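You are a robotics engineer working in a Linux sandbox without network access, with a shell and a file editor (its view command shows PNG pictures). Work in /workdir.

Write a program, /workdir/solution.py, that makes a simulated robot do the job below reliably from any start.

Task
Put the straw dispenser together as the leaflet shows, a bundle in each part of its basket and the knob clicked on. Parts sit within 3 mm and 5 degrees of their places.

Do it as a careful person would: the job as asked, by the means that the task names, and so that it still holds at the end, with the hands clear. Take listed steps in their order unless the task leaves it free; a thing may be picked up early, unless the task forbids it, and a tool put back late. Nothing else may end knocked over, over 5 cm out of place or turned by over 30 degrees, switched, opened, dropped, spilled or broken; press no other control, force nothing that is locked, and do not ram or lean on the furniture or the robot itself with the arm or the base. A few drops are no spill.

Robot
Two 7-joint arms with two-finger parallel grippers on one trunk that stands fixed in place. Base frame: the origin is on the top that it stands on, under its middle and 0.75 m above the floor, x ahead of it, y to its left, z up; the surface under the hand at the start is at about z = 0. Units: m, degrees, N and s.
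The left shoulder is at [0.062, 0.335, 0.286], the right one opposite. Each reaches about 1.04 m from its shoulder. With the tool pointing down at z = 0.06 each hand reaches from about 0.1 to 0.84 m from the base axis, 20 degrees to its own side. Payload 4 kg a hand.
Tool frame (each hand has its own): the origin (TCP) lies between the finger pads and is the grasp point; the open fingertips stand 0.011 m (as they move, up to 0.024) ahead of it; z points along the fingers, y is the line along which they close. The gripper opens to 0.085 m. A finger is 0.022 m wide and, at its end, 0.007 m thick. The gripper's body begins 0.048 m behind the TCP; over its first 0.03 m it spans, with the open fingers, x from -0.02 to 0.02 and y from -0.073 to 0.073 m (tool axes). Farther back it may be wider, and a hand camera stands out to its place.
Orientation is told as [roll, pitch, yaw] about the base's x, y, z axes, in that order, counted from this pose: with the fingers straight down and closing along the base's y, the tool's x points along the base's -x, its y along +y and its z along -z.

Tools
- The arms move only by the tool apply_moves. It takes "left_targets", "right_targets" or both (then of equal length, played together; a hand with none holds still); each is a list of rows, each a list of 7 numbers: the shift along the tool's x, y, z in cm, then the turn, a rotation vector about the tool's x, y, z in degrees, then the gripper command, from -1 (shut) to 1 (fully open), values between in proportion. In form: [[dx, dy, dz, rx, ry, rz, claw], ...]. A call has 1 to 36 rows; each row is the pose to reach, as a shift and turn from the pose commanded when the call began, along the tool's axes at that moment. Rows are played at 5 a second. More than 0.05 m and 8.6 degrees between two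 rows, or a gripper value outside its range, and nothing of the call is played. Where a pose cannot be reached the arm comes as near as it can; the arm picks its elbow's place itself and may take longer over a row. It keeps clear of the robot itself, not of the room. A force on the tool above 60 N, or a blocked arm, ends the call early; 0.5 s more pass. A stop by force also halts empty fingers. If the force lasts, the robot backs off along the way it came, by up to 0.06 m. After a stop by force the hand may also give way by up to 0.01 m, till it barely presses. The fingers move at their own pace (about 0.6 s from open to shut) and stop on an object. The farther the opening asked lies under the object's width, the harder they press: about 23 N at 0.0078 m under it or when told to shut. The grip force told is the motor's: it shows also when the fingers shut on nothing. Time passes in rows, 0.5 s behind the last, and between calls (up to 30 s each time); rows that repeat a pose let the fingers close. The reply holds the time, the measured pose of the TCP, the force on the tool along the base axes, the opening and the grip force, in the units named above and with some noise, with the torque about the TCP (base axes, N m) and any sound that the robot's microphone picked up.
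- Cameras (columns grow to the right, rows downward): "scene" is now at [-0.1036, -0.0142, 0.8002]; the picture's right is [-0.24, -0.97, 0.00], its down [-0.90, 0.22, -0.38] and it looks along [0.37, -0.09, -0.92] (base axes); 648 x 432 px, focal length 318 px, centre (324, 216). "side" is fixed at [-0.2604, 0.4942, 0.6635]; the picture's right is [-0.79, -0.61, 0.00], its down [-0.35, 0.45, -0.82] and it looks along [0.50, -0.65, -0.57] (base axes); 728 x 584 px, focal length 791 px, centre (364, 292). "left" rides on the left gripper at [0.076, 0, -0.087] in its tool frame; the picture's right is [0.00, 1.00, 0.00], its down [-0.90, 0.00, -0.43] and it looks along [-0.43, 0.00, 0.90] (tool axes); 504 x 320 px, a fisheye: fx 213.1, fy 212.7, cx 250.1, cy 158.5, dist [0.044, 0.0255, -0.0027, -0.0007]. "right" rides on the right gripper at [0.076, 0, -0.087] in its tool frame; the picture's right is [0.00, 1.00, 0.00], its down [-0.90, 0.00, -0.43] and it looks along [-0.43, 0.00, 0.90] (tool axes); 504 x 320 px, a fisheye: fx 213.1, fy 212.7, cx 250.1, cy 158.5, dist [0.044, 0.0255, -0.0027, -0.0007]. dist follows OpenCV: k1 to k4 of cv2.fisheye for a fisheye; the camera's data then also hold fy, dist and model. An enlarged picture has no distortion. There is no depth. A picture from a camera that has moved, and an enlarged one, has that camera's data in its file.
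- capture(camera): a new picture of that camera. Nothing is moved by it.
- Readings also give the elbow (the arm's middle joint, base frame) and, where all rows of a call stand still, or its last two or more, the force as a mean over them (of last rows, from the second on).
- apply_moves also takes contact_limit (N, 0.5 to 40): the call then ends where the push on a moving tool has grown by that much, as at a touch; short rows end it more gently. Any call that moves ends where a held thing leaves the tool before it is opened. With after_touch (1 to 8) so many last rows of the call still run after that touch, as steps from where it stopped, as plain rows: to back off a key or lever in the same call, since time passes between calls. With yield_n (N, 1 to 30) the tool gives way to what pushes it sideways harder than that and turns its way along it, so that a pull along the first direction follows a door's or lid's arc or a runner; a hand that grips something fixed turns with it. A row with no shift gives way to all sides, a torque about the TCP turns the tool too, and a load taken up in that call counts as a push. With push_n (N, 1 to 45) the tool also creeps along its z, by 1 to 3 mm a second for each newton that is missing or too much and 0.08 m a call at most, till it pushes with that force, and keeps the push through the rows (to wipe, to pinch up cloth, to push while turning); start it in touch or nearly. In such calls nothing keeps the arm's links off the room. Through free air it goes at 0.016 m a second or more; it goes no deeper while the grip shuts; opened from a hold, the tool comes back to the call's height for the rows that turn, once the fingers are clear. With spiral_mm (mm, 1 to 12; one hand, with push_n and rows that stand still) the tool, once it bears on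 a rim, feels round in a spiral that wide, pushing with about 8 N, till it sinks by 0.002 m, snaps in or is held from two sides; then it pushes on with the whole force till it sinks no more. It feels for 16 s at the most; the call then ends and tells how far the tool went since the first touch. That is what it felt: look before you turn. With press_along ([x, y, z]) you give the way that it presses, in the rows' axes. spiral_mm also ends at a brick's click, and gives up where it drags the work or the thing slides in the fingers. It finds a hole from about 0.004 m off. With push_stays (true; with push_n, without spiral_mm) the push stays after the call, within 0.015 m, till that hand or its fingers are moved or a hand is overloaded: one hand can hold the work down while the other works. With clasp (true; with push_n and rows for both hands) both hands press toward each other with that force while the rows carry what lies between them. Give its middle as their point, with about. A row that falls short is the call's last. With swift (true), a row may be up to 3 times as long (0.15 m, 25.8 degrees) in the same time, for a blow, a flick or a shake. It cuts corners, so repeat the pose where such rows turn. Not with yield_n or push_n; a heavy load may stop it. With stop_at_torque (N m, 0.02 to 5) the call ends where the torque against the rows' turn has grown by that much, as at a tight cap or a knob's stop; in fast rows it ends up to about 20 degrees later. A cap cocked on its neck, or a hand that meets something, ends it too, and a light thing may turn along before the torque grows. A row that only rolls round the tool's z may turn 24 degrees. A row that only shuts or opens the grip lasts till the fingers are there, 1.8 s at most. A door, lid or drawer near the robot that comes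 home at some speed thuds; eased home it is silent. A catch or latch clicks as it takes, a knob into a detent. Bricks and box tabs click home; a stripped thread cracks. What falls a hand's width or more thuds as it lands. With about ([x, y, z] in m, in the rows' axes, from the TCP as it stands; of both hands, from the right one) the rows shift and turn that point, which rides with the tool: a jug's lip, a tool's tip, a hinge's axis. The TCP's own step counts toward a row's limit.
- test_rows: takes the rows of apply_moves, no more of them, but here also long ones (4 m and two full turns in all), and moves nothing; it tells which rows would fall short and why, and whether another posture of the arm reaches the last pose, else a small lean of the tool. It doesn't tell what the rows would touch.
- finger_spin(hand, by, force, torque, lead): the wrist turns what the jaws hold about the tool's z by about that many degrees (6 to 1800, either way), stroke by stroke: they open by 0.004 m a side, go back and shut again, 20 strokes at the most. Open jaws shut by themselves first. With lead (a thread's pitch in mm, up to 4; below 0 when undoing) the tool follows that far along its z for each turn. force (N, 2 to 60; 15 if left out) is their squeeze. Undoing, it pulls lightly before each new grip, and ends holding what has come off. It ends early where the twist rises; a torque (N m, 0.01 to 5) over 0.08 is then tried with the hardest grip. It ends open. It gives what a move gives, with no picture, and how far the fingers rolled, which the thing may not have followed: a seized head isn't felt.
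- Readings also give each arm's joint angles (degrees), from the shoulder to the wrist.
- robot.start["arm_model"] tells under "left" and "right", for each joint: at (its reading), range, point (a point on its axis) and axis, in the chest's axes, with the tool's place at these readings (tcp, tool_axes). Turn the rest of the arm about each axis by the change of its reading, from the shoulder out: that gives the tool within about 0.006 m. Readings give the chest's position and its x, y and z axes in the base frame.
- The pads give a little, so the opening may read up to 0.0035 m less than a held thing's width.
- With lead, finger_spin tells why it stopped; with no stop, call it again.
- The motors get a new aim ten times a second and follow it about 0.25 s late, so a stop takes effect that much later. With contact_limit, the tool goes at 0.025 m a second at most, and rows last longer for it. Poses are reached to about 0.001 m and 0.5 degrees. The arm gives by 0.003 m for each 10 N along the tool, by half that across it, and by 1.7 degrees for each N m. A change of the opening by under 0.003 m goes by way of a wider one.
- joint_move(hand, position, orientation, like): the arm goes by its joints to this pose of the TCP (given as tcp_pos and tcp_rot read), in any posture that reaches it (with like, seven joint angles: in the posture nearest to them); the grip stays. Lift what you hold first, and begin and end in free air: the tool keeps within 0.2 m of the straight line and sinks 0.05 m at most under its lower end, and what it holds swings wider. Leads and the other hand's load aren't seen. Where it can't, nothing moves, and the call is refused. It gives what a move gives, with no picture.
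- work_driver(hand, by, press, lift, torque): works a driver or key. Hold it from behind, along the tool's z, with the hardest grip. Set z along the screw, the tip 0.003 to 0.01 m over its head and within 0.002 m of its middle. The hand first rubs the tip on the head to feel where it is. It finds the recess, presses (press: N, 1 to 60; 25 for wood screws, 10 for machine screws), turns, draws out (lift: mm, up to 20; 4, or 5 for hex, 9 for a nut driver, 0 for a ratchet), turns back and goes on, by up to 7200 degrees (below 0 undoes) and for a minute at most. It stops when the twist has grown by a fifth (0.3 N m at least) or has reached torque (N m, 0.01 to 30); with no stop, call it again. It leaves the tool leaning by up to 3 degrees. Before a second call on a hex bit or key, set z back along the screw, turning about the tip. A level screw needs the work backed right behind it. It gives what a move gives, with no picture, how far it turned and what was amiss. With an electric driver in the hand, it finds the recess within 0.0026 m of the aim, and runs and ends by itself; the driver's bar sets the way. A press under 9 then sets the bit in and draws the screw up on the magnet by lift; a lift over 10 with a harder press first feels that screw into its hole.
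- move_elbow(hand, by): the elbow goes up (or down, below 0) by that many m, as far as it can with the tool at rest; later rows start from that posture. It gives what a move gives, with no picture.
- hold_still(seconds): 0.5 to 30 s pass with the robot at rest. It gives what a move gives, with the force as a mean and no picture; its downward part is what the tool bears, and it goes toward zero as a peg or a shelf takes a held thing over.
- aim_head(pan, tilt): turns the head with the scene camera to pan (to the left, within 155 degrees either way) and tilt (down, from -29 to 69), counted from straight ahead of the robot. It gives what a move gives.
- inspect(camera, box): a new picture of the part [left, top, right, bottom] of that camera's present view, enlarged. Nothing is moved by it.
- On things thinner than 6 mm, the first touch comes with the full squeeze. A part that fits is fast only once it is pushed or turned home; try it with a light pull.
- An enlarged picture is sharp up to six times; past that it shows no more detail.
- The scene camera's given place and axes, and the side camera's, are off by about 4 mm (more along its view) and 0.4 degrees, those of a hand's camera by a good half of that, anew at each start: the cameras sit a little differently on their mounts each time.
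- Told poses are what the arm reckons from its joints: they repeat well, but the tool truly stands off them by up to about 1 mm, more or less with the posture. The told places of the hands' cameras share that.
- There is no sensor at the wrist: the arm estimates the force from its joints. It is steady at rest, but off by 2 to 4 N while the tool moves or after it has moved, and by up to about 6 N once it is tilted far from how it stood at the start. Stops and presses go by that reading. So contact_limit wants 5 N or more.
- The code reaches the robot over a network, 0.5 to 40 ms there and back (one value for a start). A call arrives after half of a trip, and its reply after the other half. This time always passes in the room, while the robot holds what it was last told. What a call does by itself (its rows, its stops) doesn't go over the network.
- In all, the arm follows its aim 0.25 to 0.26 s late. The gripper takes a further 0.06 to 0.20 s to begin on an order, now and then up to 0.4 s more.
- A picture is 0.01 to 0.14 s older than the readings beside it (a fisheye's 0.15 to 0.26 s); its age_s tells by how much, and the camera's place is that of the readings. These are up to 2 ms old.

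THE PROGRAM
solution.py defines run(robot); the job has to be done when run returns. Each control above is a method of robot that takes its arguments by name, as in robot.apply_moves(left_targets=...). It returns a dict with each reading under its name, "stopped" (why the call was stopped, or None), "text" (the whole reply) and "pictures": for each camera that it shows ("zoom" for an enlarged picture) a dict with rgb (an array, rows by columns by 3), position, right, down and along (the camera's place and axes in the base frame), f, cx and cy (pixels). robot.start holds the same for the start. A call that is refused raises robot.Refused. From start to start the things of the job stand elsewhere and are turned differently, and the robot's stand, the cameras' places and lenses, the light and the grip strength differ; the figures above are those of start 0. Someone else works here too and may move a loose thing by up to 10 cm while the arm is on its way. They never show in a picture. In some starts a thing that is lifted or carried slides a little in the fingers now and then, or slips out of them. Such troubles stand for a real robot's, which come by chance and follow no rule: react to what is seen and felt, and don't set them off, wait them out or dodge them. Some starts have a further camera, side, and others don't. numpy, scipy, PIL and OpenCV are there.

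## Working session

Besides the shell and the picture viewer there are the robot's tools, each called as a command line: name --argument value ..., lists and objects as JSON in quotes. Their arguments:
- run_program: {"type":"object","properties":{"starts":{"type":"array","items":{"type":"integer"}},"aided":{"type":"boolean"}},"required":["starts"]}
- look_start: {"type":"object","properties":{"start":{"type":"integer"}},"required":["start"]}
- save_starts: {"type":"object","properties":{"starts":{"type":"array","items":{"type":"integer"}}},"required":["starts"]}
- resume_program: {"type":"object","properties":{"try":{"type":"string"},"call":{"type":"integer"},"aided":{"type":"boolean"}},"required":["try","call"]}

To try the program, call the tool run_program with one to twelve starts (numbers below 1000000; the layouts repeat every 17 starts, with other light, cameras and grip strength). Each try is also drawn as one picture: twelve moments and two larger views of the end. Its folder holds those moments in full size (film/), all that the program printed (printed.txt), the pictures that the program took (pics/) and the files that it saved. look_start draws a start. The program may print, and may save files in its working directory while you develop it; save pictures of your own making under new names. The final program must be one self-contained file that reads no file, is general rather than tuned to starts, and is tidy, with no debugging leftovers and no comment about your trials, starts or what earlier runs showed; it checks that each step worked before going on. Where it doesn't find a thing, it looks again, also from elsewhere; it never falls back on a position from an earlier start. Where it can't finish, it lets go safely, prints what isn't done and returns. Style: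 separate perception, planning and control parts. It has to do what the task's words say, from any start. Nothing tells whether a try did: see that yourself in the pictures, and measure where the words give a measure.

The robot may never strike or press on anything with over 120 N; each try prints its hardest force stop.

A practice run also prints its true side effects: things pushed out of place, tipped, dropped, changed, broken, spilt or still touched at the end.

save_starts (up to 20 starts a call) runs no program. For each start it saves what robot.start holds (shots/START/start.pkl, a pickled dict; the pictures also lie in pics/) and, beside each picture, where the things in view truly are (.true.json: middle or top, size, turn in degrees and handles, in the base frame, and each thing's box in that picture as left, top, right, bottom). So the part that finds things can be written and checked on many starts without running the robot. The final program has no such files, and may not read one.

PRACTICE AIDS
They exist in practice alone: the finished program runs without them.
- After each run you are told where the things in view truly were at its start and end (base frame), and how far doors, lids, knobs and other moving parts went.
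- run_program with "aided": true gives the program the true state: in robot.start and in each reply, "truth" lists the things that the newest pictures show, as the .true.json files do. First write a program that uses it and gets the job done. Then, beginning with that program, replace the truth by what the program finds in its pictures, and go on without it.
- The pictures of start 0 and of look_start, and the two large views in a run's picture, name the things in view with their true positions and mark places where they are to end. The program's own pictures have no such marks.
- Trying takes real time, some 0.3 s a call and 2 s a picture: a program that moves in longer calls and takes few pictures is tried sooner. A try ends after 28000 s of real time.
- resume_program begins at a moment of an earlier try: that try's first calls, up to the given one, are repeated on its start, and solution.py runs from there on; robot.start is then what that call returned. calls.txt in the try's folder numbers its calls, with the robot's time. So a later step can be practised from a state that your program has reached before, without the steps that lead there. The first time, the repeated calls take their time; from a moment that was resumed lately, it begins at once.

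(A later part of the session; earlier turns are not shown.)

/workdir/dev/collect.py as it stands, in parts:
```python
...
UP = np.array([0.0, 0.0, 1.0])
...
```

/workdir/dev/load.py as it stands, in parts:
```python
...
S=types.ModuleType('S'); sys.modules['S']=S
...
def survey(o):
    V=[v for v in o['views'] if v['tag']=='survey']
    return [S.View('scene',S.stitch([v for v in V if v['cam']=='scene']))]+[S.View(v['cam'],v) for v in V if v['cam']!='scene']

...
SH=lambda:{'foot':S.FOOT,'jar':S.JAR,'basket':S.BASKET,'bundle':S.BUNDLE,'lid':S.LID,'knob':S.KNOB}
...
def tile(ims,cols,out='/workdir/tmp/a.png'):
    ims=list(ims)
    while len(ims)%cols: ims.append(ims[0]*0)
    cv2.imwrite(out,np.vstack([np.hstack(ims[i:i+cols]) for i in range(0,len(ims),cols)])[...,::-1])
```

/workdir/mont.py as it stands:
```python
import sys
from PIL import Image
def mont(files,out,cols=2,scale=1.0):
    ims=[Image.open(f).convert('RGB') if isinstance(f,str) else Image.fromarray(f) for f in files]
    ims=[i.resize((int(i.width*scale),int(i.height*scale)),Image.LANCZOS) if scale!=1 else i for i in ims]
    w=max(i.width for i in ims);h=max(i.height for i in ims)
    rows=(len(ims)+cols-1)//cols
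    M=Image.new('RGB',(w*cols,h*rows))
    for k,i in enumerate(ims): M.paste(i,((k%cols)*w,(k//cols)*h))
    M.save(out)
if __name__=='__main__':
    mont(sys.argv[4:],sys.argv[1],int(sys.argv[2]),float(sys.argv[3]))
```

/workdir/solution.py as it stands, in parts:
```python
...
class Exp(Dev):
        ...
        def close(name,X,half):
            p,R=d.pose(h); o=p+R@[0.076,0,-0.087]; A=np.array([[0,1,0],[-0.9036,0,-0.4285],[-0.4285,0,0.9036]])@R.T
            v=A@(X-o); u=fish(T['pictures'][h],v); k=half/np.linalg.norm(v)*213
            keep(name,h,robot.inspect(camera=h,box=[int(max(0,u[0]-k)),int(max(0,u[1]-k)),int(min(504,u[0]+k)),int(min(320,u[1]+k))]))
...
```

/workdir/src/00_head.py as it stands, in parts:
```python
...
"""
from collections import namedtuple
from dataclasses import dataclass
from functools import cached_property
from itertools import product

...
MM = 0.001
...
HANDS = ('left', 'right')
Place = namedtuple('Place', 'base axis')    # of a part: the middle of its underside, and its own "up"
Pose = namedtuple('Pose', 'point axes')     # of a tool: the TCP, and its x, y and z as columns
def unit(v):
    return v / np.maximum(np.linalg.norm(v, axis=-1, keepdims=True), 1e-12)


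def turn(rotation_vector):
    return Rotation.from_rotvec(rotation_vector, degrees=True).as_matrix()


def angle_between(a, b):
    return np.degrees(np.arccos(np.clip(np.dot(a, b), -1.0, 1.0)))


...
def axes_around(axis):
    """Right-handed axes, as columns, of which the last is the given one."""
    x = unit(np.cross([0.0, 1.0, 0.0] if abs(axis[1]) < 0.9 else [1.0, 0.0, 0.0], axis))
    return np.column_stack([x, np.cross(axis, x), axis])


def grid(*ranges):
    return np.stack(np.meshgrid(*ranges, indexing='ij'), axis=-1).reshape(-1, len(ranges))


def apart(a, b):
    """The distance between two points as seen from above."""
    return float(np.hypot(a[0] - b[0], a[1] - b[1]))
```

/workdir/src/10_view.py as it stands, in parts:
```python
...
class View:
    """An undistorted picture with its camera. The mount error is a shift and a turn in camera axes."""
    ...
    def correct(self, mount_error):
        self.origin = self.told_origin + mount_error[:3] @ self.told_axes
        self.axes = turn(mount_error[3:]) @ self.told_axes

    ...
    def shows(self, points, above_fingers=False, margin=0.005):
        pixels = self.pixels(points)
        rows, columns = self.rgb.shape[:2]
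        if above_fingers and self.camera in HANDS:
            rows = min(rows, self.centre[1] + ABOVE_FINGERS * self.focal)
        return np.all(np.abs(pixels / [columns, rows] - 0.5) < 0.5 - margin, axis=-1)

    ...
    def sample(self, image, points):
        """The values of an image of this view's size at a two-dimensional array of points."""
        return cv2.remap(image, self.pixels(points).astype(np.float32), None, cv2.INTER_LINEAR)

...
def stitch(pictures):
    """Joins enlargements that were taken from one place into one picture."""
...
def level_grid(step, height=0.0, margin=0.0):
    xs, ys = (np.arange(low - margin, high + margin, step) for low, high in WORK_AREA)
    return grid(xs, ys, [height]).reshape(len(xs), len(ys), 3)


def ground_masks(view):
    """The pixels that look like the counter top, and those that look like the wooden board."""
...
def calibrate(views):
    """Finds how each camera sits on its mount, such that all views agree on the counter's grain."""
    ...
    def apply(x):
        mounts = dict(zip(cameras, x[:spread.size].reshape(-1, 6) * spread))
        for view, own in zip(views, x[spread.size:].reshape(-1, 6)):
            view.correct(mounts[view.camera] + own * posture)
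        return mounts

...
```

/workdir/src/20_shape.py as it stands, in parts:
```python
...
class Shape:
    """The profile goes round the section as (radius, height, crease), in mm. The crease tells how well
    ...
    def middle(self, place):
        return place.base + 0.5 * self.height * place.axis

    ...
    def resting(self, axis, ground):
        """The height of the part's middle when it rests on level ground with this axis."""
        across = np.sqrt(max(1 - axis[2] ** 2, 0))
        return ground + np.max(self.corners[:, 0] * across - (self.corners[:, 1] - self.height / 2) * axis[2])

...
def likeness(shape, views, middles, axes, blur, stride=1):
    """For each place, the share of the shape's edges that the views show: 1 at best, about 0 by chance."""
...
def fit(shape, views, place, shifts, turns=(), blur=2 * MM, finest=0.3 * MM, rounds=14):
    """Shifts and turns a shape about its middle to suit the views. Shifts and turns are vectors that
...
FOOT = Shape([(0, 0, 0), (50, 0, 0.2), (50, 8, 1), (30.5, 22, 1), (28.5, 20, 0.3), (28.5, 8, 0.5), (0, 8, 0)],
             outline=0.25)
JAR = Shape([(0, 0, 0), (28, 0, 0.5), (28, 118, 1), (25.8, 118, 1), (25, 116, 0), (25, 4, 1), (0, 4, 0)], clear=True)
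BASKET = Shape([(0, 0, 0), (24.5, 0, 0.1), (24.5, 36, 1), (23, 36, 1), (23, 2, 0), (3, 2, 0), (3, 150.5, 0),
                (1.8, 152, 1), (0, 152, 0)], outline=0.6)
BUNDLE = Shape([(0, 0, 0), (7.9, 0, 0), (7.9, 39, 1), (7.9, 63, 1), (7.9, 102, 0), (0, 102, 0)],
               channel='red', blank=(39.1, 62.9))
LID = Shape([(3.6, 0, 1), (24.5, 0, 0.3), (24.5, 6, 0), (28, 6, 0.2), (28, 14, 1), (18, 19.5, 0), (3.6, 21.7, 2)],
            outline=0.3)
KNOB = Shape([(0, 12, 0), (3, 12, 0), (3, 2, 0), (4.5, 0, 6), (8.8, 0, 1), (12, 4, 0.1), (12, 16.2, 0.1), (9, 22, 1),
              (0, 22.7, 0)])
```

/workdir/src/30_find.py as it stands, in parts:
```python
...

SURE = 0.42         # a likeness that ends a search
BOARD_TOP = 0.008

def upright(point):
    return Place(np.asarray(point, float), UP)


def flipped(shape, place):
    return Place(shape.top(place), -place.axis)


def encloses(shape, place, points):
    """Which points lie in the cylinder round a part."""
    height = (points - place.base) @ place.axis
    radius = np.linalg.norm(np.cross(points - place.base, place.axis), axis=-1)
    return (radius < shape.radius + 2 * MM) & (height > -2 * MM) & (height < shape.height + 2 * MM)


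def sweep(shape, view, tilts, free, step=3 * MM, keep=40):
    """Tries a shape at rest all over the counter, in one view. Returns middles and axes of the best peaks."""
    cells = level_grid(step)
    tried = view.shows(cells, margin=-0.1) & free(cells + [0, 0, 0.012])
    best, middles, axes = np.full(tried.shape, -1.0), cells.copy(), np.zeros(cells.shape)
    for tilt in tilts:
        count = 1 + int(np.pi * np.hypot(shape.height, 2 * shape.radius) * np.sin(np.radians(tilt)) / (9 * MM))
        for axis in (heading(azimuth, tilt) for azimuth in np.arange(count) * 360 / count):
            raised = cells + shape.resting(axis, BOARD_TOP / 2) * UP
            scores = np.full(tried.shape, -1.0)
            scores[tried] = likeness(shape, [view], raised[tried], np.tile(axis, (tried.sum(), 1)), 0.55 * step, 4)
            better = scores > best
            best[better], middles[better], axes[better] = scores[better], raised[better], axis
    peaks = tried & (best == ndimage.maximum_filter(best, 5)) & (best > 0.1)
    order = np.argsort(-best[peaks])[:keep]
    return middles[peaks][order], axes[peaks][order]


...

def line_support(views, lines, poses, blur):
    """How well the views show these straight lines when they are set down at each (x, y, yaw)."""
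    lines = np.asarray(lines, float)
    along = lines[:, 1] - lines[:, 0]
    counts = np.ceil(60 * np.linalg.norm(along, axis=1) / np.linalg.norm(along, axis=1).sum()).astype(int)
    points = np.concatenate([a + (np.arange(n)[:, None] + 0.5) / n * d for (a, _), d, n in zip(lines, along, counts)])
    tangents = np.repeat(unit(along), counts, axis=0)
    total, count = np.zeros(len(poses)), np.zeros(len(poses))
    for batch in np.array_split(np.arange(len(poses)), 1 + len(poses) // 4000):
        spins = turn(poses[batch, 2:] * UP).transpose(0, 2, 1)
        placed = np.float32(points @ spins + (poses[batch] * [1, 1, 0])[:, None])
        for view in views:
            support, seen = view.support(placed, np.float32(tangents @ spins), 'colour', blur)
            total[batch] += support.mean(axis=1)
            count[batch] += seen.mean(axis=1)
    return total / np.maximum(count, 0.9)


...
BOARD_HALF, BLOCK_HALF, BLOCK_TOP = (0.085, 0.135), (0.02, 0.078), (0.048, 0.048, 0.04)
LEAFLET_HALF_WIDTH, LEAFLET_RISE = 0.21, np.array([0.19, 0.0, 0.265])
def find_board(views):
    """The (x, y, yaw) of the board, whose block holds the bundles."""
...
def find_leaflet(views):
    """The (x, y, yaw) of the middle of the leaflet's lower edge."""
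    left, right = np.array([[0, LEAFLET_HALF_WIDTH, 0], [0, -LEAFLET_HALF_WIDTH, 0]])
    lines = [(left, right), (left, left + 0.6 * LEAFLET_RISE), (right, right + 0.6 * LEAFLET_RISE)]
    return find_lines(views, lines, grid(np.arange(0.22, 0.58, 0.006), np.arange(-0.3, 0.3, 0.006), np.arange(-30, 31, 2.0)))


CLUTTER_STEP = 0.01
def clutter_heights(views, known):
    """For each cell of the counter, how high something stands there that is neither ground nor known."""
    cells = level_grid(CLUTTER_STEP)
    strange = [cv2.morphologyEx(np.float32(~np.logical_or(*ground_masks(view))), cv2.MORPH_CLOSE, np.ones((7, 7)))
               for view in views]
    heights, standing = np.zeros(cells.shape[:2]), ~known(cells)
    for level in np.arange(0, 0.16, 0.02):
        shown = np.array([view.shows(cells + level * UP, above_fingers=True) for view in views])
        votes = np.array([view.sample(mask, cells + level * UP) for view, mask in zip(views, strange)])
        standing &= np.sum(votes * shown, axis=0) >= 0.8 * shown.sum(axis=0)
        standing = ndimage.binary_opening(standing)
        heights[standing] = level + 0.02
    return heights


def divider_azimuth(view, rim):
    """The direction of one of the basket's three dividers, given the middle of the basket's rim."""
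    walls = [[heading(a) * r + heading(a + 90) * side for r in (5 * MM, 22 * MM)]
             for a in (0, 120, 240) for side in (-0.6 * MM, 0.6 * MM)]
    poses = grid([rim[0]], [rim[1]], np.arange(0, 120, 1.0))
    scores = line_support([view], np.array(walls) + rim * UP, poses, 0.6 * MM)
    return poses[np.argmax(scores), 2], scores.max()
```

```bash
cd /workdir; sed -i 's/(4.5, 0, 6)/(4.5, 0, 1)/' src/20_shape.py; cat > tmp/t.py <<'E'
exec(open('/workdir/dev/load.py').read())
from scipy import ndimage
ims=[]
for run,st in (('011',7),('011',12),('011',17),('011',15),('010',0),('010',6)):
    o=pickle.load(open(f'runs/{run}_start{st}/out.pkl','rb'))
    V=survey(o)
    if run=='011': cal=pickle.load(open(f'tmp/cal{st}.pkl','rb')); [v.correct(cal[v.camera]) for v in V]
    else: pickle.dump(S.calibrate(V),open(f'tmp/cal{st}.pkl','wb'))
    T=[t for t in o['truth'] if t['name'].endswith('knob')][0]
    cells=S.level_grid(0.002,0.015); maps=[]
    for v in V:
        rgb=np.log(cv2.GaussianBlur(v.rgb.astype(np.float32),(0,0),1.0)+8); flat=v.sample(rgb,cells)
        blue=flat[...,2]-flat[...,1]; c=cv2.GaussianBlur(blue,(0,0),2.5)
        ring=np.array([np.roll(cv2.GaussianBlur(blue,(0,0),1.5),(int(round(10*np.cos(a))),int(round(10*np.sin(a)))),(0,1)) for a in np.arange(12)*np.pi/6])
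        m=np.minimum(c-np.sort(ring,0)[8],0.15); m[~v.shows(cells,True,0.02)]=np.nan; maps.append(m)
    import warnings; warnings.simplefilter('ignore')
    M=np.nan_to_num(np.nanmedian(maps,0))
    pk=np.argwhere(M==ndimage.maximum_filter(M,9)); pk=pk[np.argsort(-M[tuple(pk.T)])][:30]
    parts=[t for t in o['truth'] if t['name'].split()[-1] in('foot','jar','basket','lid')]
    out=[('*' if S.apart(cells[i,j],T['centre'])<0.01 else '')+'%.3f'%M[i,j]+str(np.int32(cells[i,j,:2]*1e3)) for i,j in pk if not any(S.apart(cells[i,j],t['centre'])<t['size'][0]/2+0.004 for t in parts)]
    print(st,' '.join(out[:7]))
    ims.append(cv2.applyColorMap(np.uint8(np.clip(M/0.12,0,1)*255),cv2.COLORMAP_INFERNO)[::-1,::-1,::-1])
tile(ims,3)
E
time python3 tmp/t.py
```

```text
7 0.112[522 268] 0.099[532 300] *0.078[366 200] 0.070[308 226] 0.060[304 168] 0.051[300 138] 0.049[-72 -33]
12 0.110[378 266] 0.088[378 212] 0.067[-72 -33] 0.063[380 168] 0.062[380 158] 0.058[-31 472] 0.057[-72  30]
17 *0.150[250  32] *0.150[250  34] *0.150[246  32] *0.150[250  30] *0.150[248  24] *0.150[254  26] *0.150[254  24]
15 0.150[308 470] 0.150[188 462] 0.150[186 462] 0.150[192 462] 0.150[190 462] 0.150[248 472] 0.150[288 470]
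0 0.150[354 472] 0.150[354 470] 0.150[354 468] 0.150[352 476] 0.150[356 472] 0.150[356 470] 0.150[354 476]
6 *0.061[130 240] 0.055[-72 -35] 0.054[220 206] 0.045[224 144] 0.043[-72  34] 0.041[220 102] 0.041[216  92]
real	0m8.217s
user	0m9.422s
sys	0m0.344s
```

View /workdir/tmp/a.png

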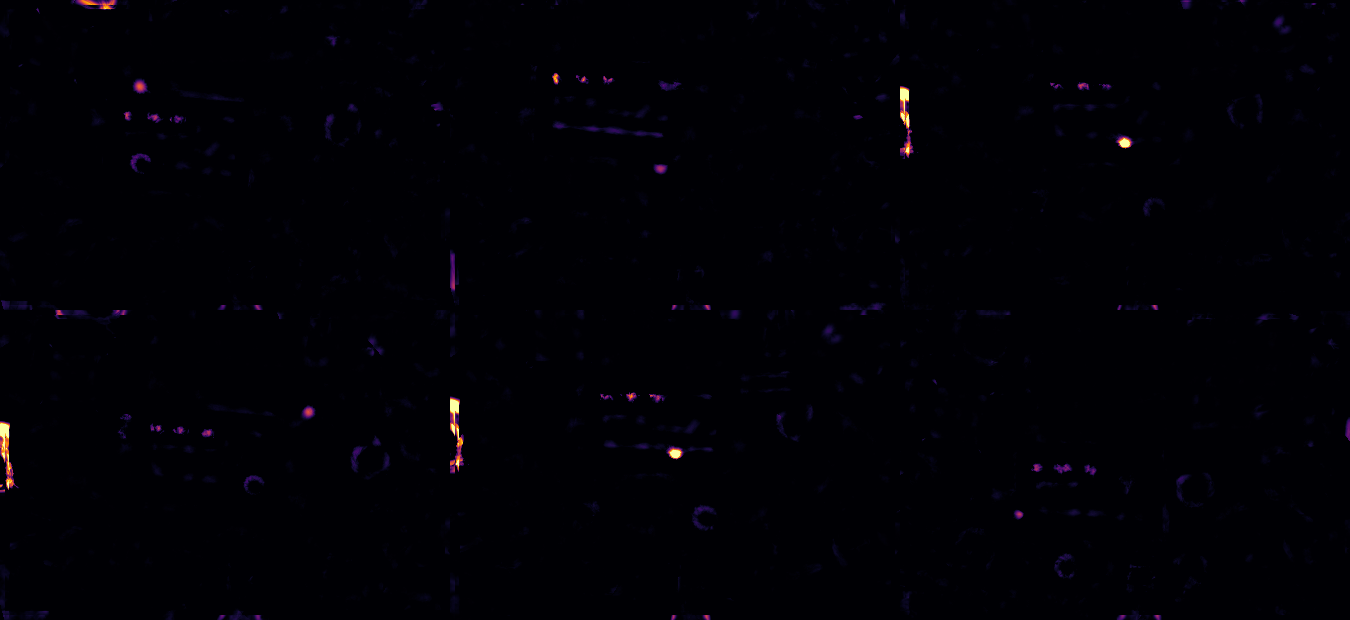

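```bash
cd /workdir; python3 - <<'E'
s=open('/workdir/src/30_find.py').read()
i=s.index('def sweep'); j=s.index('def line_support')
s=s[:i]+'''def colour_hint(shape, views):
    """The cells of the counter at which the colours allow this part: red for straws, and for the knob
    a spot that is bluer than the ground round it."""
    cells = level_grid(SEARCH_STEP)
    if shape is BUNDLE:
        shares = [over_views(views, cells + level * UP, lambda view: view.sample(np.float32(view.red()), cells + level * UP))
                  for level in (0.01, 0.03, 0.05, 0.09)]
        return ndimage.binary_dilation(np.max(shares, axis=0) > 0.45, iterations=8)
    if shape is KNOB:
        def blue_spot(view):
            _, green, blue = cv2.split(view.sample(cv2.GaussianBlur(np.log(view.rgb + np.float32(8)), (0, 0), 1), cells + 0.015 * UP))
            blueness = cv2.GaussianBlur(blue - green, (0, 0), 1.5)
            ring = [ndimage.shift(blueness, 0.021 / SEARCH_STEP * heading(azimuth)[:2], order=0, mode='nearest')
                    for azimuth in range(0, 360, 30)]
            return np.clip(blueness - np.sort(ring, axis=0)[8], -0.02, 0.1)
        return ndimage.binary_dilation(over_views(views, cells, blue_spot) > 0.022)
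    return np.ones(cells.shape[:2], bool)


def over_views(views, points, measure):
    """The mean of a measure over those views that show each point."""
    shown = np.array([view.shows(points, above_fingers=True) for view in views])
    return np.sum(shown * [measure(view) for view in views], axis=0) / np.maximum(shown.sum(axis=0), 1)


def sweep(shape, view, tilts, allowed, keep=40):
    """Tries a shape at rest on the allowed cells, in one view. Returns the middles and axes of the best peaks."""
    cells = level_grid(SEARCH_STEP)
    tried = allowed & view.shows(cells, margin=-0.1)
    best, middles, axes = np.full(tried.shape, -1.0), cells.copy(), np.zeros(cells.shape)
    for tilt in tilts:
        count = 1 + int(np.pi * np.hypot(shape.height, 2 * shape.radius) * np.sin(np.radians(tilt)) / (9 * MM))
        for axis in (heading(azimuth, tilt) for azimuth in np.arange(count) * 360 / count):
            raised = cells + shape.resting(axis, BOARD_TOP / 2) * UP
            scores = np.full(tried.shape, -1.0)
            scores[tried] = likeness(shape, [view], raised[tried], np.tile(axis, (tried.sum(), 1)), 1.7 * MM, 4)
            better = scores > best
            best[better], middles[better], axes[better] = scores[better], raised[better], axis
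    peaks = (best == ndimage.maximum_filter(best, 5)) & (best > 0.1)
    order = np.argsort(-best[peaks])[:keep]
    return middles[peaks][order], axes[peaks][order]


def search(shape, tilts, views, free, wanted=1):
    """The likeliest places of a part, the best first. The search widens from upright places in the first
    view to any tilt in any view, till it is content."""
    allowed = colour_hint(shape, views) & free(level_grid(SEARCH_STEP, 0.012))
    stages = ((views[:1], [0], 0.45), (views[:1], tilts, 0.34), (views[1:], [0], 0.34), (views[1:], tilts, 1.0))
    found = []
    for leads, tried_tilts, enough in stages:
        for lead in leads:
            middles, axes = sweep(shape, lead, tried_tilts, allowed)
            for i in np.argsort(-likeness(shape, views, middles, axes, 2.5 * MM, 2))[:2 + 2 * wanted]:
                start = Place(middles[i] - 0.5 * shape.height * axes[i], axes[i])
                place, score = fit(shape, views, start, np.diag([2, 2, 4]) * MM, 5 * axes_around(start.axis).T[:2],
                                   blur=2.5 * MM, finest=0.8 * MM, rounds=8)
                if score > 0.2 and free(shape.middle(place)) and shape.middle(place)[2] > shape.resting(place.axis, -5 * MM):
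                    found.append((score, place))
        ranked, found = sorted(found, key=lambda entry: -entry[0]), []
        for score, place in ranked:
            if not any(encloses(shape, other, shape.middle(place), 8 * MM) for _, other in found):
                found.append((score, place))
        if len(found) >= wanted and found[wanted - 1][0] > enough:
            break
    return [place for _, place in found[:wanted]]


def pin_down(shape, views, place):
    """The exact place of a part from close views and a guess, with its likeness."""
    def loosely(start, reaches=(3, 1)):
        for reach in reaches:
            start, score = fit(shape, views, start, reach * MM * np.eye(3), 1.5 * reach * axes_around(start.axis).T[:2],
                               blur=reach * MM, finest=max(shape.detail, reach * MM / 4), rounds=10)
        return start, score

    place, score = loosely(place)
    other, other_score = loosely(flipped(shape, place))
    if shape is KNOB:
        reverse = hole_likeness(views, other) > hole_likeness(views, place)
    elif shape is BUNDLE:
        reverse = place.axis[2] < 0
    else:
        reverse = other_score > score * (1 + 0.15 * place.axis[2])
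    place, score = (other, other_score) if reverse else (place, score)
    if angle_between(place.axis, UP) < 8:
        stood = upright(shape.middle(place) - 0.5 * shape.height * UP)
        stood, stood_score = fit(shape, views, stood, 0.7 * MM * np.eye(3), blur=MM, finest=shape.detail, rounds=8)
        if stood_score > 0.9 * score:
            return stood, stood_score
    return place, score


def hole_likeness(views, place):
    """How clearly the knob's hole shows at the base of this place; an end that faces away is middling."""
    facing = [view for view in views if angle_between(unit(view.origin - place.base), -place.axis) < 78]
    scores = [fit(KNOB_HOLE, [view], place, 0.6 * MM * np.eye(3), blur=0.6 * MM, finest=0.2 * MM, rounds=8)[1] for view in facing]
    return np.mean(scores) if scores else 0.5


'''+s[j:]
s=s.replace("SURE = 0.42         # a likeness that ends a search\n","SEARCH_STEP = 3 * MM\n")
s=s.replace("def encloses(shape, place, points):","def encloses(shape, place, points, margin=2 * MM):").replace("(radius < shape.radius + 2 * MM) & (height > -2 * MM) & (height < shape.height + 2 * MM)","(radius < shape.radius + margin) & (height > -margin) & (height < shape.height + margin)")
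s=s.replace('''        shown = np.array([view.shows(cells + level * UP, above_fingers=True) for view in views])
        votes = np.array([view.sample(mask, cells + level * UP) for view, mask in zip(views, strange)])
        standing &= np.sum(votes * shown, axis=0) >= 0.8 * shown.sum(axis=0)
''','''        standing &= over_views(views, cells + level * UP, lambda view: view.sample(strange[view], cells + level * UP)) > 0.8
''').replace('''    strange = [cv2.morphologyEx(np.float32(~np.logical_or(*ground_masks(view))), cv2.MORPH_CLOSE, np.ones((7, 7)))
               for view in views]''','''    strange = {view: cv2.morphologyEx(np.float32(~np.logical_or(*ground_masks(view))), cv2.MORPH_CLOSE, np.ones((7, 7)))
               for view in views}''')
open('/workdir/src/30_find.py','w').write(s)
s=open('/workdir/src/20_shape.py').read()
s+="KNOB_HOLE = Shape([(4.5, 0, 1), (4.5, 0.5, 0), (0, 0.5, 0)], outline=0, clear=True)\n"
open('/workdir/src/20_shape.py','w').write(s)
E
cat > tmp/t.py <<'E'
exec(open('/workdir/dev/load.py').read())
TIL={'foot':[],'jar':[10,90],'basket':[11,95],'bundle':[90],'lid':[12,180],'knob':[90,120,180]}
for run,st in (('011',7),('011',12),('011',17),('011',15),('010',0),('010',6)):
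    o=pickle.load(open(f'runs/{run}_start{st}/out.pkl','rb')); cal=pickle.load(open(f'tmp/cal{st}.pkl','rb'))
    V=survey(o); [v.correct(cal[v.camera]) for v in V]
    taken=[]; print(st)
    free=lambda p: ~np.any([S.encloses(s,pl,p,0.005) for s,pl in taken]+[np.zeros(p.shape[:-1],bool)],axis=0)
    for n,sh in SH().items():
        T=[t for t in o['truth'] if t['name'].endswith(n)]; t0=time.time()
        F=S.search(sh,TIL[n],V,free,len(T)); t1=time.time()
        C=[S.View(v['cam'],v,cal[v['cam']]) for v in o['views'] if v['tag']==n][1:3]
        for p in F:
            t=min(T,key=lambda t:np.linalg.norm(sh.middle(p)-t['centre'])); taken.append((sh,p))
            s=S.likeness(sh,V,sh.middle(p)[None],p.axis[None],0.8e-3)[0]
            line='  %-6s %.2f %s tilt %d/%d %.1fs'%(n,s,(sh.middle(p)-t['centre'])*1e3,S.angle_between(p.axis,S.UP),t['tilt'],t1-t0)
            if C:
                t2=time.time(); p2,s2=S.pin_down(sh,C,p); line+=' | %.2f %s %.1f az %d %.1fs'%(s2,(sh.middle(p2)-t['centre'])*1e3,S.angle_between(p2.axis,S.UP),np.degrees(np.arctan2(p2.axis[1],p2.axis[0])),time.time()-t2)
                if n=='knob': line+=' hole %.2f/%.2f'%(S.hole_likeness(C,p2),S.hole_likeness(C,S.flipped(sh,p2)))
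            if n in('knob','bundle') or t['tilt'] or s<0.4 or np.linalg.norm(sh.middle(p)-t['centre'])>0.004: print(line,flush=True)
E
time python3 tmp/t.py
```

```text
7
  jar    0.36 [-1.04  1.03  0.37] tilt 9/9 7.4s | 0.42 [-0.4   0.61 -0.64] 9.5 az 85 0.3s
  bundle 0.40 [-0.59 -0.57 -0.52] tilt 0/0 3.8s | 0.43 [-0.79 -0.59 -0.79] 0.0 az 0 0.6s
  bundle 0.38 [-1.15 -0.25  0.36] tilt 1/0 3.8s | 0.40 [-1.09  0.74 -1.28] 0.0 az 0 0.1s
  bundle 0.36 [-0.25  0.82 -0.4 ] tilt 0/0 3.8s | 0.46 [-0.46  0.61 -0.84] 0.0 az 0 0.1s
  knob   0.33 [-0.41 -0.48 -4.09] tilt 92/90 7.1s | 0.47 [-0.8  -0.27 -2.89] 78.7 az -88 0.4s hole 0.50/0.53
12
  bundle 0.39 [-0.89 -0.86 -0.13] tilt 0/0 2.7s | 0.40 [-0.54 -1.88 -0.9 ] 0.0 az 0 0.4s
  bundle 0.37 [-0.34 -0.24 -0.4 ] tilt 0/0 2.7s | 0.40 [ 0.22 -0.7  -0.46] 0.0 az 0 0.1s
  bundle 0.37 [-0.84 -0.59 -0.62] tilt 0/0 2.7s | 0.46 [-0.7  -1.32 -0.96] 0.0 az 0 0.1s
  knob   0.39 [ 1.17 -0.83 -3.77] tilt 24/120 0.7s | 0.39 [-0.03  0.08  1.38] 20.7 az 146 0.4s hole 0.50/0.16
17
  jar    0.43 [-1.81 -0.58  0.41] tilt 89/90 7.1s | 0.57 [-0.62 -0.07 -1.35] 90.1 az -86 0.3s
  bundle 0.41 [ 0.42 -0.65 -0.54] tilt 0/0 2.3s | 0.47 [ 0.76  0.05 -1.42] 0.0 az 0 0.4s
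  bundle 0.41 [ 0.63 -0.83 -0.01] tilt 0/0 2.3s | 0.47 [ 1.21  0.11 -1.16] 0.0 az 0 0.1s
  bundle 0.41 [ 0.84 -0.77 -0.11] tilt 0/0 2.3s | 0.45 [ 1.49  0.13 -1.34] 0.0 az 0 0.1s
  knob   0.59 [ 0.53  0.37 -0.95] tilt 1/0 0.4s | 0.73 [-0.13  0.7  -1.83] 0.0 az 0 0.4s hole 0.50/0.30
15
  basket 0.46 [-0.35 -1.93  0.05] tilt 10/12 0.4s | 0.67 [ 0.76 -0.16 -0.71] 12.0 az 84 0.3s
  bundle 0.39 [ 0.17  0.19 -0.57] tilt 0/0 2.2s | 0.46 [ 0.41 -0.15 -1.52] 0.0 az 0 0.5s
  bundle 0.38 [ 0.33 -0.32 -0.43] tilt 0/0 2.2s | 0.46 [ 0.49 -0.96 -1.97] 0.0 az 0 0.1s
  bundle 0.37 [-0.01  0.02 -0.83] tilt 0/0 2.2s | 0.41 [ 0.15 -0.32 -1.6 ] 0.0 az 0 0.1s
  knob   0.58 [ 0.42  0.18 -0.77] tilt 1/0 0.4s | 0.75 [ 0.14 -0.06 -1.32] 0.0 az 0 0.4s hole 0.50/0.38
0
  jar    0.44 [-0.9  -0.24  0.67] tilt 89/90 7.6s
  bundle 0.40 [-0.11 -1.02 -0.49] tilt 1/0 1.5s
  bundle 0.40 [-0.71 -0.42 -0.56] tilt 0/0 1.5s
  bundle 0.35 [ 0.17 -0.58 -1.43] tilt 1/0 1.5s
  knob   0.59 [-0.75 -0.65  0.3 ] tilt 2/0 0.3s
6
  bundle 0.39 [ 0.28 -0.5  -0.37] tilt 1/0 1.7s
  bundle 0.37 [ 0.22 -0.72  0.12] tilt 0/0 1.7s
  bundle 0.36 [ 0.59 -1.42 -0.21] tilt 0/0 1.7s
  knob   0.52 [-1.01 -0.66 -0.92] tilt 5/0 0.3s
real	1m23.189s
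user	1m53.812s
sys	0m0.824s
```

```bash
cd /workdir; python3 - <<'E'
s=open('/workdir/src/30_find.py').read()
s=s.replace('''    for tilt in tilts:
        count = 1 + int(np.pi * np.hypot(shape.height, 2 * shape.radius) * np.sin(np.radians(tilt)) / (9 * MM))
        for axis in (heading(azimuth, tilt) for azimuth in np.arange(count) * 360 / count):
            raised = cells + shape.resting(axis, BOARD_TOP / 2) * UP
            scores = np.full(tried.shape, -1.0)
            scores[tried] = likeness(shape, [view], raised[tried], np.tile(axis, (tried.sum(), 1)), 1.7 * MM, 4)
            better = scores > best
            best[better], middles[better], axes[better] = scores[better], raised[better], axis
''','''    for axis in resting_axes(shape, tilts, 9 * MM):
        raised = cells + shape.resting(axis, BOARD_TOP / 2) * UP
        scores = np.full(tried.shape, -1.0)
        scores[tried] = likeness(shape, [view], raised[tried], np.tile(axis, (tried.sum(), 1)), 1.7 * MM, 4)
        better = scores > best
        best[better], middles[better], axes[better] = scores[better], raised[better], axis
''')
s=s.replace('''def sweep(''','''def resting_axes(shape, tilts, step):
    """Axes at these tilts, all round, between which the part's ends move by about a step."""
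    counts = 1 + np.int32(np.pi * np.hypot(shape.height, 2 * shape.radius) * np.sin(np.radians(tilts)) / step)
    return [heading(360 * k / count, tilt) for tilt, count in zip(tilts, counts) for k in range(count)]


def sweep(''')
s=s.replace("def pin_down(shape, views, place):","def pin_down(shape, tilts, views, place):")
s=s.replace('''    place, score = loosely(place)
    other, other_score''','''    starts = [place]
    if shape.height < 3 * shape.radius:
        axes = np.array(resting_axes(shape, [0, *tilts], 4 * MM))
        middles = shape.middle(place) + grid(*[np.array([-2.5, 0, 2.5]) * MM] * 3)
        scores = np.array([likeness(shape, views, middles, np.tile(axis, (len(middles), 1)), 1.2 * MM, 2) for axis in axes])
        starts += [Place(middles[scores[i].argmax()] - 0.5 * shape.height * axes[i], axes[i])
                   for i in np.argsort(-scores.max(axis=1))[:3]]
    place, score = max(map(loosely, starts), key=lambda entry: entry[1])
    other, other_score''')
open('/workdir/src/30_find.py','w').write(s)
E
cat > tmp/t.py <<'E'
exec(open('/workdir/dev/load.py').read())
for st in (7,12,17,15):
    o=pickle.load(open(f'runs/011_start{st}/out.pkl','rb')); cal=pickle.load(open(f'tmp/cal{st}.pkl','rb'))
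    C=[S.View(v['cam'],v,cal[v['cam']]) for v in o['views'] if v['tag']=='knob']; sh=S.KNOB
    t=[t for t in o['truth'] if t['name'].endswith('knob')][0]
    for VV in (C[:2],C[1:3],C[1::2],C[2:]):
        t0=time.time(); p,s=S.pin_down(sh,[90,120,180],VV,S.upright(np.array(t['centre'])+[0.002,-0.001,-0.015]))
        print(st,'%.2f'%s,p.axis,(sh.middle(p)-t['centre'])*1e3,' hole %.2f/%.2f'%(S.hole_likeness(VV,p),S.hole_likeness(VV,S.flipped(sh,p))),[int(S.angle_between(S.unit(v.origin-p.base),-p.axis)) for v in VV],'%.1fs'%(time.time()-t0))
E
time python3 tmp/t.py
```

```text
7 0.56 [ 1.   -0.02  0.02] [-0.86  0.05 -0.16]  hole 0.50/0.50 [93, 99] 0.9s
7 0.76 [ 1.    0.01 -0.  ] [-0.93 -0.42 -1.36]  hole 0.50/0.50 [98, 86] 0.4s
7 0.69 [1.   0.   0.01] [-0.97 -0.21 -0.85]  hole 0.50/0.50 [98, 84] 0.4s
7 0.73 [1.   0.   0.02] [-1.26 -0.94  0.92]  hole 0.50/0.50 [87, 84] 0.1s
12 0.52 [-0.85  0.03 -0.52] [-0.72 -0.06 -1.67]  hole 0.70/0.50 [60, 46] 0.6s
12 0.70 [-0.86  0.04 -0.51] [-0.52 -0.09 -0.93]  hole 0.57/0.50 [47, 75] 0.3s
12 0.62 [-0.86  0.03 -0.51] [-0.62 -0.13 -1.22]  hole 0.59/0.50 [47, 81] 0.3s
12 0.68 [-0.86  0.03 -0.5 ] [-0.15  0.24 -2.55]  hole 0.51/0.50 [76, 81] 0.2s
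17 0.69 [0. 0. 1.] [-0.29  0.48 -2.08]  hole 0.50/0.35 [179, 164] 0.6s
17 0.73 [0. 0. 1.] [-0.12  0.7  -1.82]  hole 0.50/0.30 [164, 164] 0.4s
17 0.73 [0. 0. 1.] [-0.21  0.71 -1.76]  hole 0.50/0.35 [164, 158] 0.4s
17 0.52 [-0.06  0.33 -0.94] [ -3.33   2.39 -11.07]  hole 0.62/0.50 [16, 19] 0.2s
15 0.80 [0. 0. 1.] [-0.11 -0.01 -1.23]  hole 0.50/0.19 [179, 164] 0.5s
15 0.75 [0. 0. 1.] [ 0.13 -0.05 -1.32]  hole 0.50/0.38 [164, 164] 0.3s
15 0.67 [0. 0. 1.] [ 0.46 -0.03 -1.14]  hole 0.50/0.33 [164, 159] 0.3s
15 0.40 [ 0.3   0.36 -0.88] [ -2.52   4.35 -19.31]  hole 0.56/0.50 [29, 30] 0.2s
real	0m6.450s
user	0m6.565s
sys	0m0.104s
```

```bash
cd /workdir; python3 - <<'E'
s=open('/workdir/src/30_find.py').read()
i=s.index('def hole_likeness'); j=s.index('def line_support')
s=s[:i]+'''def hole_contrast(views, place):
    """How much sharper the base of a knob so placed is at the hole's rim than on the face round it. A plain
    face gives about 1, and an end that no view shows is taken as halfway to a hole."""
    outward = np.array([heading(azimuth) for azimuth in range(0, 360, 10)]) @ axes_around(place.axis).T
    points = place.base + np.arange(3.2, 8.1, 0.2)[:, None, None] * MM * outward
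    ratios = []
    for view in views:
        if angle_between(unit(view.origin - place.base), -place.axis) < 78 and view.shows(place.base):
            face = view.sample(cv2.GaussianBlur(view.rgb.astype(np.float32), (0, 0), 1.2), points)
            steps = np.linalg.norm(face[3:] - face[:-3], axis=2)
            ratios.append(np.median(steps[:11].max(axis=0)) / np.median(steps[11:].max(axis=0) + 0.3))
    return np.mean(ratios) if ratios else 2.0


'''+s[j:]
s=s.replace("hole_likeness(views, other) > hole_likeness(views, place)","hole_contrast(views, flipped(shape, place)) > hole_contrast(views, place)")
open('/workdir/src/30_find.py','w').write(s)
s=open('/workdir/src/20_shape.py').read()
s=s[:s.index("KNOB_HOLE")]
open('/workdir/src/20_shape.py','w').write(s)
E
sed -i 's/hole_likeness/hole_contrast/g' tmp/t.py; time python3 tmp/t.py
```

```text
7 0.56 [ 1.   -0.02  0.02] [-0.86  0.05 -0.16]  hole 2.00/2.00 [93, 99] 0.8s
7 0.76 [ 1.    0.01 -0.  ] [-0.93 -0.42 -1.36]  hole 2.00/2.00 [98, 86] 0.3s
7 0.69 [1.   0.   0.01] [-0.97 -0.21 -0.85]  hole 2.00/2.00 [98, 84] 0.3s
7 0.73 [1.   0.   0.02] [-1.26 -0.94  0.92]  hole 2.00/2.00 [87, 84] 0.2s
12 0.52 [-0.85  0.03 -0.52] [-0.72 -0.06 -1.67]  hole 6.44/2.00 [60, 46] 0.6s
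12 0.70 [-0.86  0.04 -0.51] [-0.52 -0.09 -0.93]  hole 6.01/2.00 [47, 75] 0.3s
12 0.62 [-0.86  0.03 -0.51] [-0.62 -0.13 -1.22]  hole 9.15/2.00 [47, 81] 0.3s
12 0.68 [-0.86  0.03 -0.5 ] [-0.15  0.24 -2.55]  hole 2.98/2.00 [76, 81] 0.1s
17 0.69 [0. 0. 1.] [-0.29  0.48 -2.08]  hole 2.00/0.88 [179, 164] 0.6s
17 0.73 [0. 0. 1.] [-0.12  0.7  -1.82]  hole 2.00/1.11 [164, 164] 0.3s
17 0.73 [0. 0. 1.] [-0.21  0.71 -1.76]  hole 2.00/0.85 [164, 158] 0.3s
17 0.89 [0. 0. 1.] [ 0.08  0.57 -1.01]  hole 2.00/1.21 [164, 158] 0.1s
15 0.80 [0. 0. 1.] [-0.11 -0.01 -1.23]  hole 2.00/0.92 [179, 164] 0.4s
15 0.75 [0. 0. 1.] [ 0.13 -0.05 -1.32]  hole 2.00/0.90 [164, 164] 0.3s
15 0.67 [0. 0. 1.] [ 0.46 -0.03 -1.14]  hole 2.00/1.00 [164, 159] 0.3s
15 0.80 [0. 0. 1.] [ 0.35  0.11 -1.53]  hole 2.00/1.19 [164, 159] 0.1s
real	0m5.856s
user	0m5.971s
sys	0m0.092s
```

```bash
cd /workdir; python3 - <<'E'
s=open('/workdir/src/30_find.py').read()
s=s.replace("reverse = hole_contrast(views, flipped(shape, place)) > hole_contrast(views, place)","reverse = (hole_contrast(views, flipped(shape, place)), other_score) > (hole_contrast(views, place), score)")
s+='''

def find_held(shape, view, guess, tool):
    """The place of a part in the fingers. The pads fix it across; along them it may have slid or swung."""
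    x, y, z = tool.axes.T
    shifts = np.array([x, 0.4 * y, z]) * MM
    offsets = grid(np.arange(-6, 7, 2.0) * MM, np.arange(-8, 25, 2.0) * MM, np.arange(-30, 31, 2.0))
    swings = Rotation.from_rotvec(offsets[:, 2:] * y, degrees=True)
    middles = tool.point + swings.apply(shape.middle(guess) - tool.point) + offsets[:, :2] @ [x, z]
    axes = swings.apply(guess.axis)
    best = np.argmax(likeness(shape, [view], middles, axes, 1.2 * MM, 3))
    moved = Place(middles[best] - 0.5 * shape.height * axes[best], axes[best])
    trials = ((guess, (), 1.0), (guess, (y, 0.4 * x), 0.93), (moved, (y, 0.4 * x), 0.85))
    results = [(fit(shape, [view], start, shifts, turns, blur=1.2 * MM, finest=shape.detail), trust) for start, turns, trust in trials]
    return max(results, key=lambda entry: entry[0][1] * entry[1])[0]
'''
open('/workdir/src/30_find.py','w').write(s)
s=open('/workdir/src/20_shape.py').read()
s+='''JAR_RIM = Shape([(28, 0, 0), (28, 2, 1), (25.8, 2, 1), (25, 0, 0)], outline=0, clear=True)
BUNDLE_END = Shape([(0, 0, 0), (7.9, 0, 0), (7.9, 12, 1), (0, 12, 0)], outline=0.3, channel='red')
'''
open('/workdir/src/20_shape.py','w').write(s)
s=open('/workdir/src/00_head.py').read()
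s=s.replace("from collections import namedtuple\n","import heapq\nfrom collections import namedtuple\n").replace("import cached_property","import cached_property, lru_cache, partial")
open('/workdir/src/00_head.py','w').write(s)
E
cat > src/40_plan.py <<'E'


# =====================================================================================================
# PLANNING
# =====================================================================================================

FINGERS_DOWN = np.diag([-1.0, 1.0, -1.0])
CRUISE = 0.19       # an empty hand travels at least this high, above all the parts
APPROACH = 0.06     # the straight way into a grasp and out of it
HOVER = 0.02        # a part is aimed from this far above where it first meets the dispenser
JAR_TOP, BASKET_RIM, ROD_TOP = 0.126, 0.048, 0.164      # in the dispenser, above the foot's underside
BUNDLE_RING = 0.013


@dataclass(eq=False)
class Part:
    name: str
    shape: Shape
    tilts: tuple        # at which it may lie about, besides upright
    width: float        # between the pads
    opening: float      # of the fingers round it
    tips: float         # height of the fingertips on it in a grip along its axis
    crosswise: tuple    # heights at which it may be gripped aslant
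    leans: tuple        # tilts at which it may be put down
    mouth: float        # height of its base where it first meets the dispenser
    seat: float         # height of its base when it is in place
    place: Place = None
    seated: bool = False


def parts_in_order():
    """The steps of the leaflet that follow the foot."""
    return [Part('jar', JAR, (10, 90), 0.056, 0.074, 0.092, (0.08, 0.065, 0.095, 0.04), (0, 90), 0.022, 0.008),
            Part('basket', BASKET, (11, 95), 0.006, 0.034, 0.124, (0.12, 0.09, 0.065), (0, 10), JAR_TOP, 0.012),
            *(Part(f'bundle {n}', BUNDLE, (90,), 0.0163, 0.034, 0.091, (0.093,), (0, 90), ROD_TOP, 0.015) for n in (1, 2, 3)),
            Part('lid', LID, (12, 180), 0.056, 0.074, 0.0075, (0.01,), (0, 20, 60), ROD_TOP, 0.120),
            Part('knob', KNOB, (90, 120, 180), 0.024, 0.042, 0.004, (0.01,), (0, 15, 90), ROD_TOP, 0.152)]


def shifted(pose, shift):
    return Pose(pose.point + shift, pose.axes)


def backed_off(pose, distance=APPROACH):
    return shifted(pose, -distance * pose.axes[:, 2])


def in_tool(tool, place):
    return Place((place.base - tool.point) @ tool.axes, place.axis @ tool.axes)


def in_room(tool, held):
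    return Place(tool.point + tool.axes @ held.base, tool.axes @ held.axis)


def swing(a, b):
    """The least turn that takes one direction to another."""
    return turn(unit(np.cross(a, b)) * angle_between(a, b))


def cheapest_first(options, further_cost):
    """Yields (total cost, option) in rising order, working the dear further cost out only where needed."""
    heap = [(cost, i, False) for i, (cost, _) in enumerate(options) if np.isfinite(cost)]
    heapq.heapify(heap)
    while heap:
        cost, i, complete = heapq.heappop(heap)
        if not complete:
            heapq.heappush(heap, (cost + further_cost(options[i][1]), i, True))
        elif np.isfinite(cost):
            yield cost, options[i][1]


# ---- The hand and the arm -------------------------------------------------------------------------------

def tips_ahead(opening):
    """How far the fingertips stand ahead of the TCP: they swing forward as they close."""
    return 0.024 - 0.0572 + np.sqrt(0.0572 ** 2 - (opening / 2 - 0.0055) ** 2)


def box_skin(low, high, step):
    points = grid(*(np.linspace(a, b, 2 + int((b - a) / step)) for a, b in zip(low, high)))
    return points[np.any(np.isclose(points, low) | np.isclose(points, high), axis=1)]


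@lru_cache(maxsize=None)
def hand_skin(opening, with_pads=True):
    """Points on the hand, its camera and the wrist, in the tool frame."""
    gap, tip = opening / 2 / MM, tips_ahead(opening) / MM
    half = [box_skin((-20, 0, -95), (20, 30, -48), 8), box_skin((-20, 30, -95), (20, 65 + 0.19 * gap, -42), 9),
            box_skin((-13, gap + 8, -48), (13, gap + 30, tip - 40), 9)]
    if with_pads:
        half += [box_skin((-11, gap, tip - 38), (11, gap + 13.5, tip - 6), 6), box_skin((-11, gap, tip - 6), (11, gap + 7, tip), 5)]
    mounts = [box_skin((38, -18, -115), (97, 18, -80), 10), box_skin((30, -45, -165), (75, 45, -135), 13),
              box_skin((-58, -17, -122), (-33, 17, -83), 10)]
    wrist = [(38 if z > -135 else 46) * heading(azimuth) + z * UP
             for z in (-88, -105, -125, *range(-145, -380, -26)) for azimuth in range(0, 360, 20)]
    return np.concatenate([*half, np.concatenate(half) * [1, -1, 1], *mounts, wrist]) * MM


def swept(points, poses):
    return np.concatenate([pose.point + points @ pose.axes.T for pose in poses])


class Reach:
    """An arm with its elbow up. Twist is the tool's roll from where the camera points away from the shoulder."""
    UPPER, FORE, HAND = 0.4208, 0.3143, 0.3094

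    def __init__(self, hand):
        self.shoulder = np.array([0.062, 0.335 if hand == 'left' else -0.335, 0.286])

    def links(self, point, along):
        span = point - self.HAND * along - self.shoulder
        length, way = np.linalg.norm(span), unit(span)
        out = np.clip((self.UPPER ** 2 - self.FORE ** 2 + length ** 2) / (2 * length), -self.UPPER, self.UPPER)
        upper = out * way + np.sqrt(self.UPPER ** 2 - out ** 2) * unit(UP - way[2] * way)
        return upper, span - upper

    def pose(self, point, along, twist):
        y = unit(np.cross(along, self.links(point, along)[1]))
        return Pose(np.asarray(point, float), np.column_stack([np.cross(y, along), y, along]) @ turn(twist * UP))

    def twist(self, pose):
        roll = self.pose(pose.point, pose.axes[:, 2], 0).axes.T @ pose.axes
        return np.degrees(np.arctan2(roll[1, 0], roll[0, 0]))

    def joints(self, pose):
        """The joint angles for a pose with the fingers down."""
        upper, fore = map(unit, self.links(pose.point, pose.axes[:, 2]))
        return [-np.degrees(np.arctan2(fore[1], fore[0])), np.degrees(np.arcsin(upper @ unit(fore * [1, 1, 0]))), 0.0,
                angle_between(upper, fore), 0.0, angle_between(fore, pose.axes[:, 2]), self.twist(pose)]

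    def strain(self, pose, most_twist=140):
        """A cost that grows toward the arm's limits and is infinite beyond them."""
        upper, fore = self.links(pose.point, pose.axes[:, 2])
        length, bend, twist = np.linalg.norm(upper + fore), angle_between(unit(fore), pose.axes[:, 2]), abs(self.twist(pose))
        margin = min((length - 0.255) / 0.05, (0.722 - length) / 0.04, (bend - 20) / 25, (113 - bend) / 10,
                     (np.hypot(*(upper + fore)[:2]) - 0.09) / 0.08, (most_twist - twist) / 50)
        return np.inf if margin < 0 else 0.3 * max(1 - margin, 0) ** 2

    def glide(self, start, start_twist, goal, via=None, step=0.035):
        """Poses, a row apart, from one pose to another. The wrist turns the way that its limits allow."""
        via = (start.point + goal.point) / 2 if via is None else via
        twist = self.twist(goal)
        count = 1 + int(max(np.linalg.norm(goal.point - start.point) / step, abs(twist - start_twist) / 7.5))
        while count < 150:
            poses = [self.pose((1 - s) ** 2 * start.point + 2 * s * (1 - s) * via + s ** 2 * goal.point,
                               unit((1 - s) * start.axes[:, 2] + s * goal.axes[:, 2]), (1 - s) * start_twist + s * twist)
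                     for s in np.linspace(0, 1, count + 1)]
            excess = max(max(np.linalg.norm(b.point - a.point) / 1.2 / step, turn_between(a, b) / 7.8)
                         for a, b in zip(poses, poses[1:]))
            if excess <= 1:
                return poses[1:]
            count = 1 + int(count * excess)
        return None


def turn_between(a, b):
    return np.degrees(np.arccos(np.clip((np.sum(a.axes * b.axes) - 1) / 2, -1, 1)))


def straight(start, goal, step):
    """Poses, a row apart, along a straight line, for moves that turn the tool little."""
    roll = Rotation.from_matrix(goal.axes @ start.axes.T).as_rotvec(degrees=True)
    count = 1 + int(max(np.linalg.norm(goal.point - start.point) / step, np.linalg.norm(roll) / 5))
    return [Pose(start.point + s * (goal.point - start.point), turn(s * roll) @ start.axes)
            for s in np.arange(1, count + 1) / count]


# ---- What stands in the way -------------------------------------------------------------------------------

def box(middle, half, axes=np.eye(3)):
    """The distance from a box, as a function of points."""
    def distance(points):
        excess = np.abs((points - middle) @ axes) - half
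        return np.linalg.norm(np.maximum(excess, 0), axis=-1) + np.minimum(excess.max(axis=-1), 0)
    return distance


MAST_FOOT = Shape([(0, 0, 0), (62, 0, 0), (62, 45, 0), (40, 45, 0), (40, 90, 0), (0, 90, 0)])
ROBOT_BODY = [partial(MAST_FOOT.distance, upright([0, 0, 0])), box([-0.0225, 0, 0.095], [0.0975, 0.026, 0.01]),
              box([-0.09, 0, 0.4], [0.02, 0.02, 0.32], turn([0, -16.7, 0])),
              *(box([0.05, y, 0.17], [0.055, 0.055, 0.17]) for y in (0.335, -0.335))]


class Room:
    """The counter with all that stands on it."""

    def __init__(self, parts):
        self.parts = parts
        self.foot = None
        self.furnish(None, None)
        self.set_clutter(np.zeros(level_grid(CLUTTER_STEP).shape[:2]))

    def furnish(self, board, leaflet):
        self.floors, self.fixtures = [lambda points: points[..., 2]], list(ROBOT_BODY)
        if board is not None:
            origin, axes = board * [1, 1, 0], turn(board[2] * UP)
            self.floors.append(box(origin, [*BOARD_HALF, BOARD_TOP], axes))
            self.fixtures.append(box(origin + axes @ BLOCK_TOP * [1, 1, 0], [*BLOCK_HALF, BLOCK_TOP[2]], axes))
        if leaflet is not None:
            origin, axes = leaflet * [1, 1, 0], turn(leaflet[2] * UP)
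            rise, behind = axes @ LEAFLET_RISE, axes @ np.cross([0, 1, 0], unit(LEAFLET_RISE))
            self.fixtures.append(box(origin + rise / 2 + 0.1 * behind, [0.1, LEAFLET_HALF_WIDTH, np.linalg.norm(rise) / 2],
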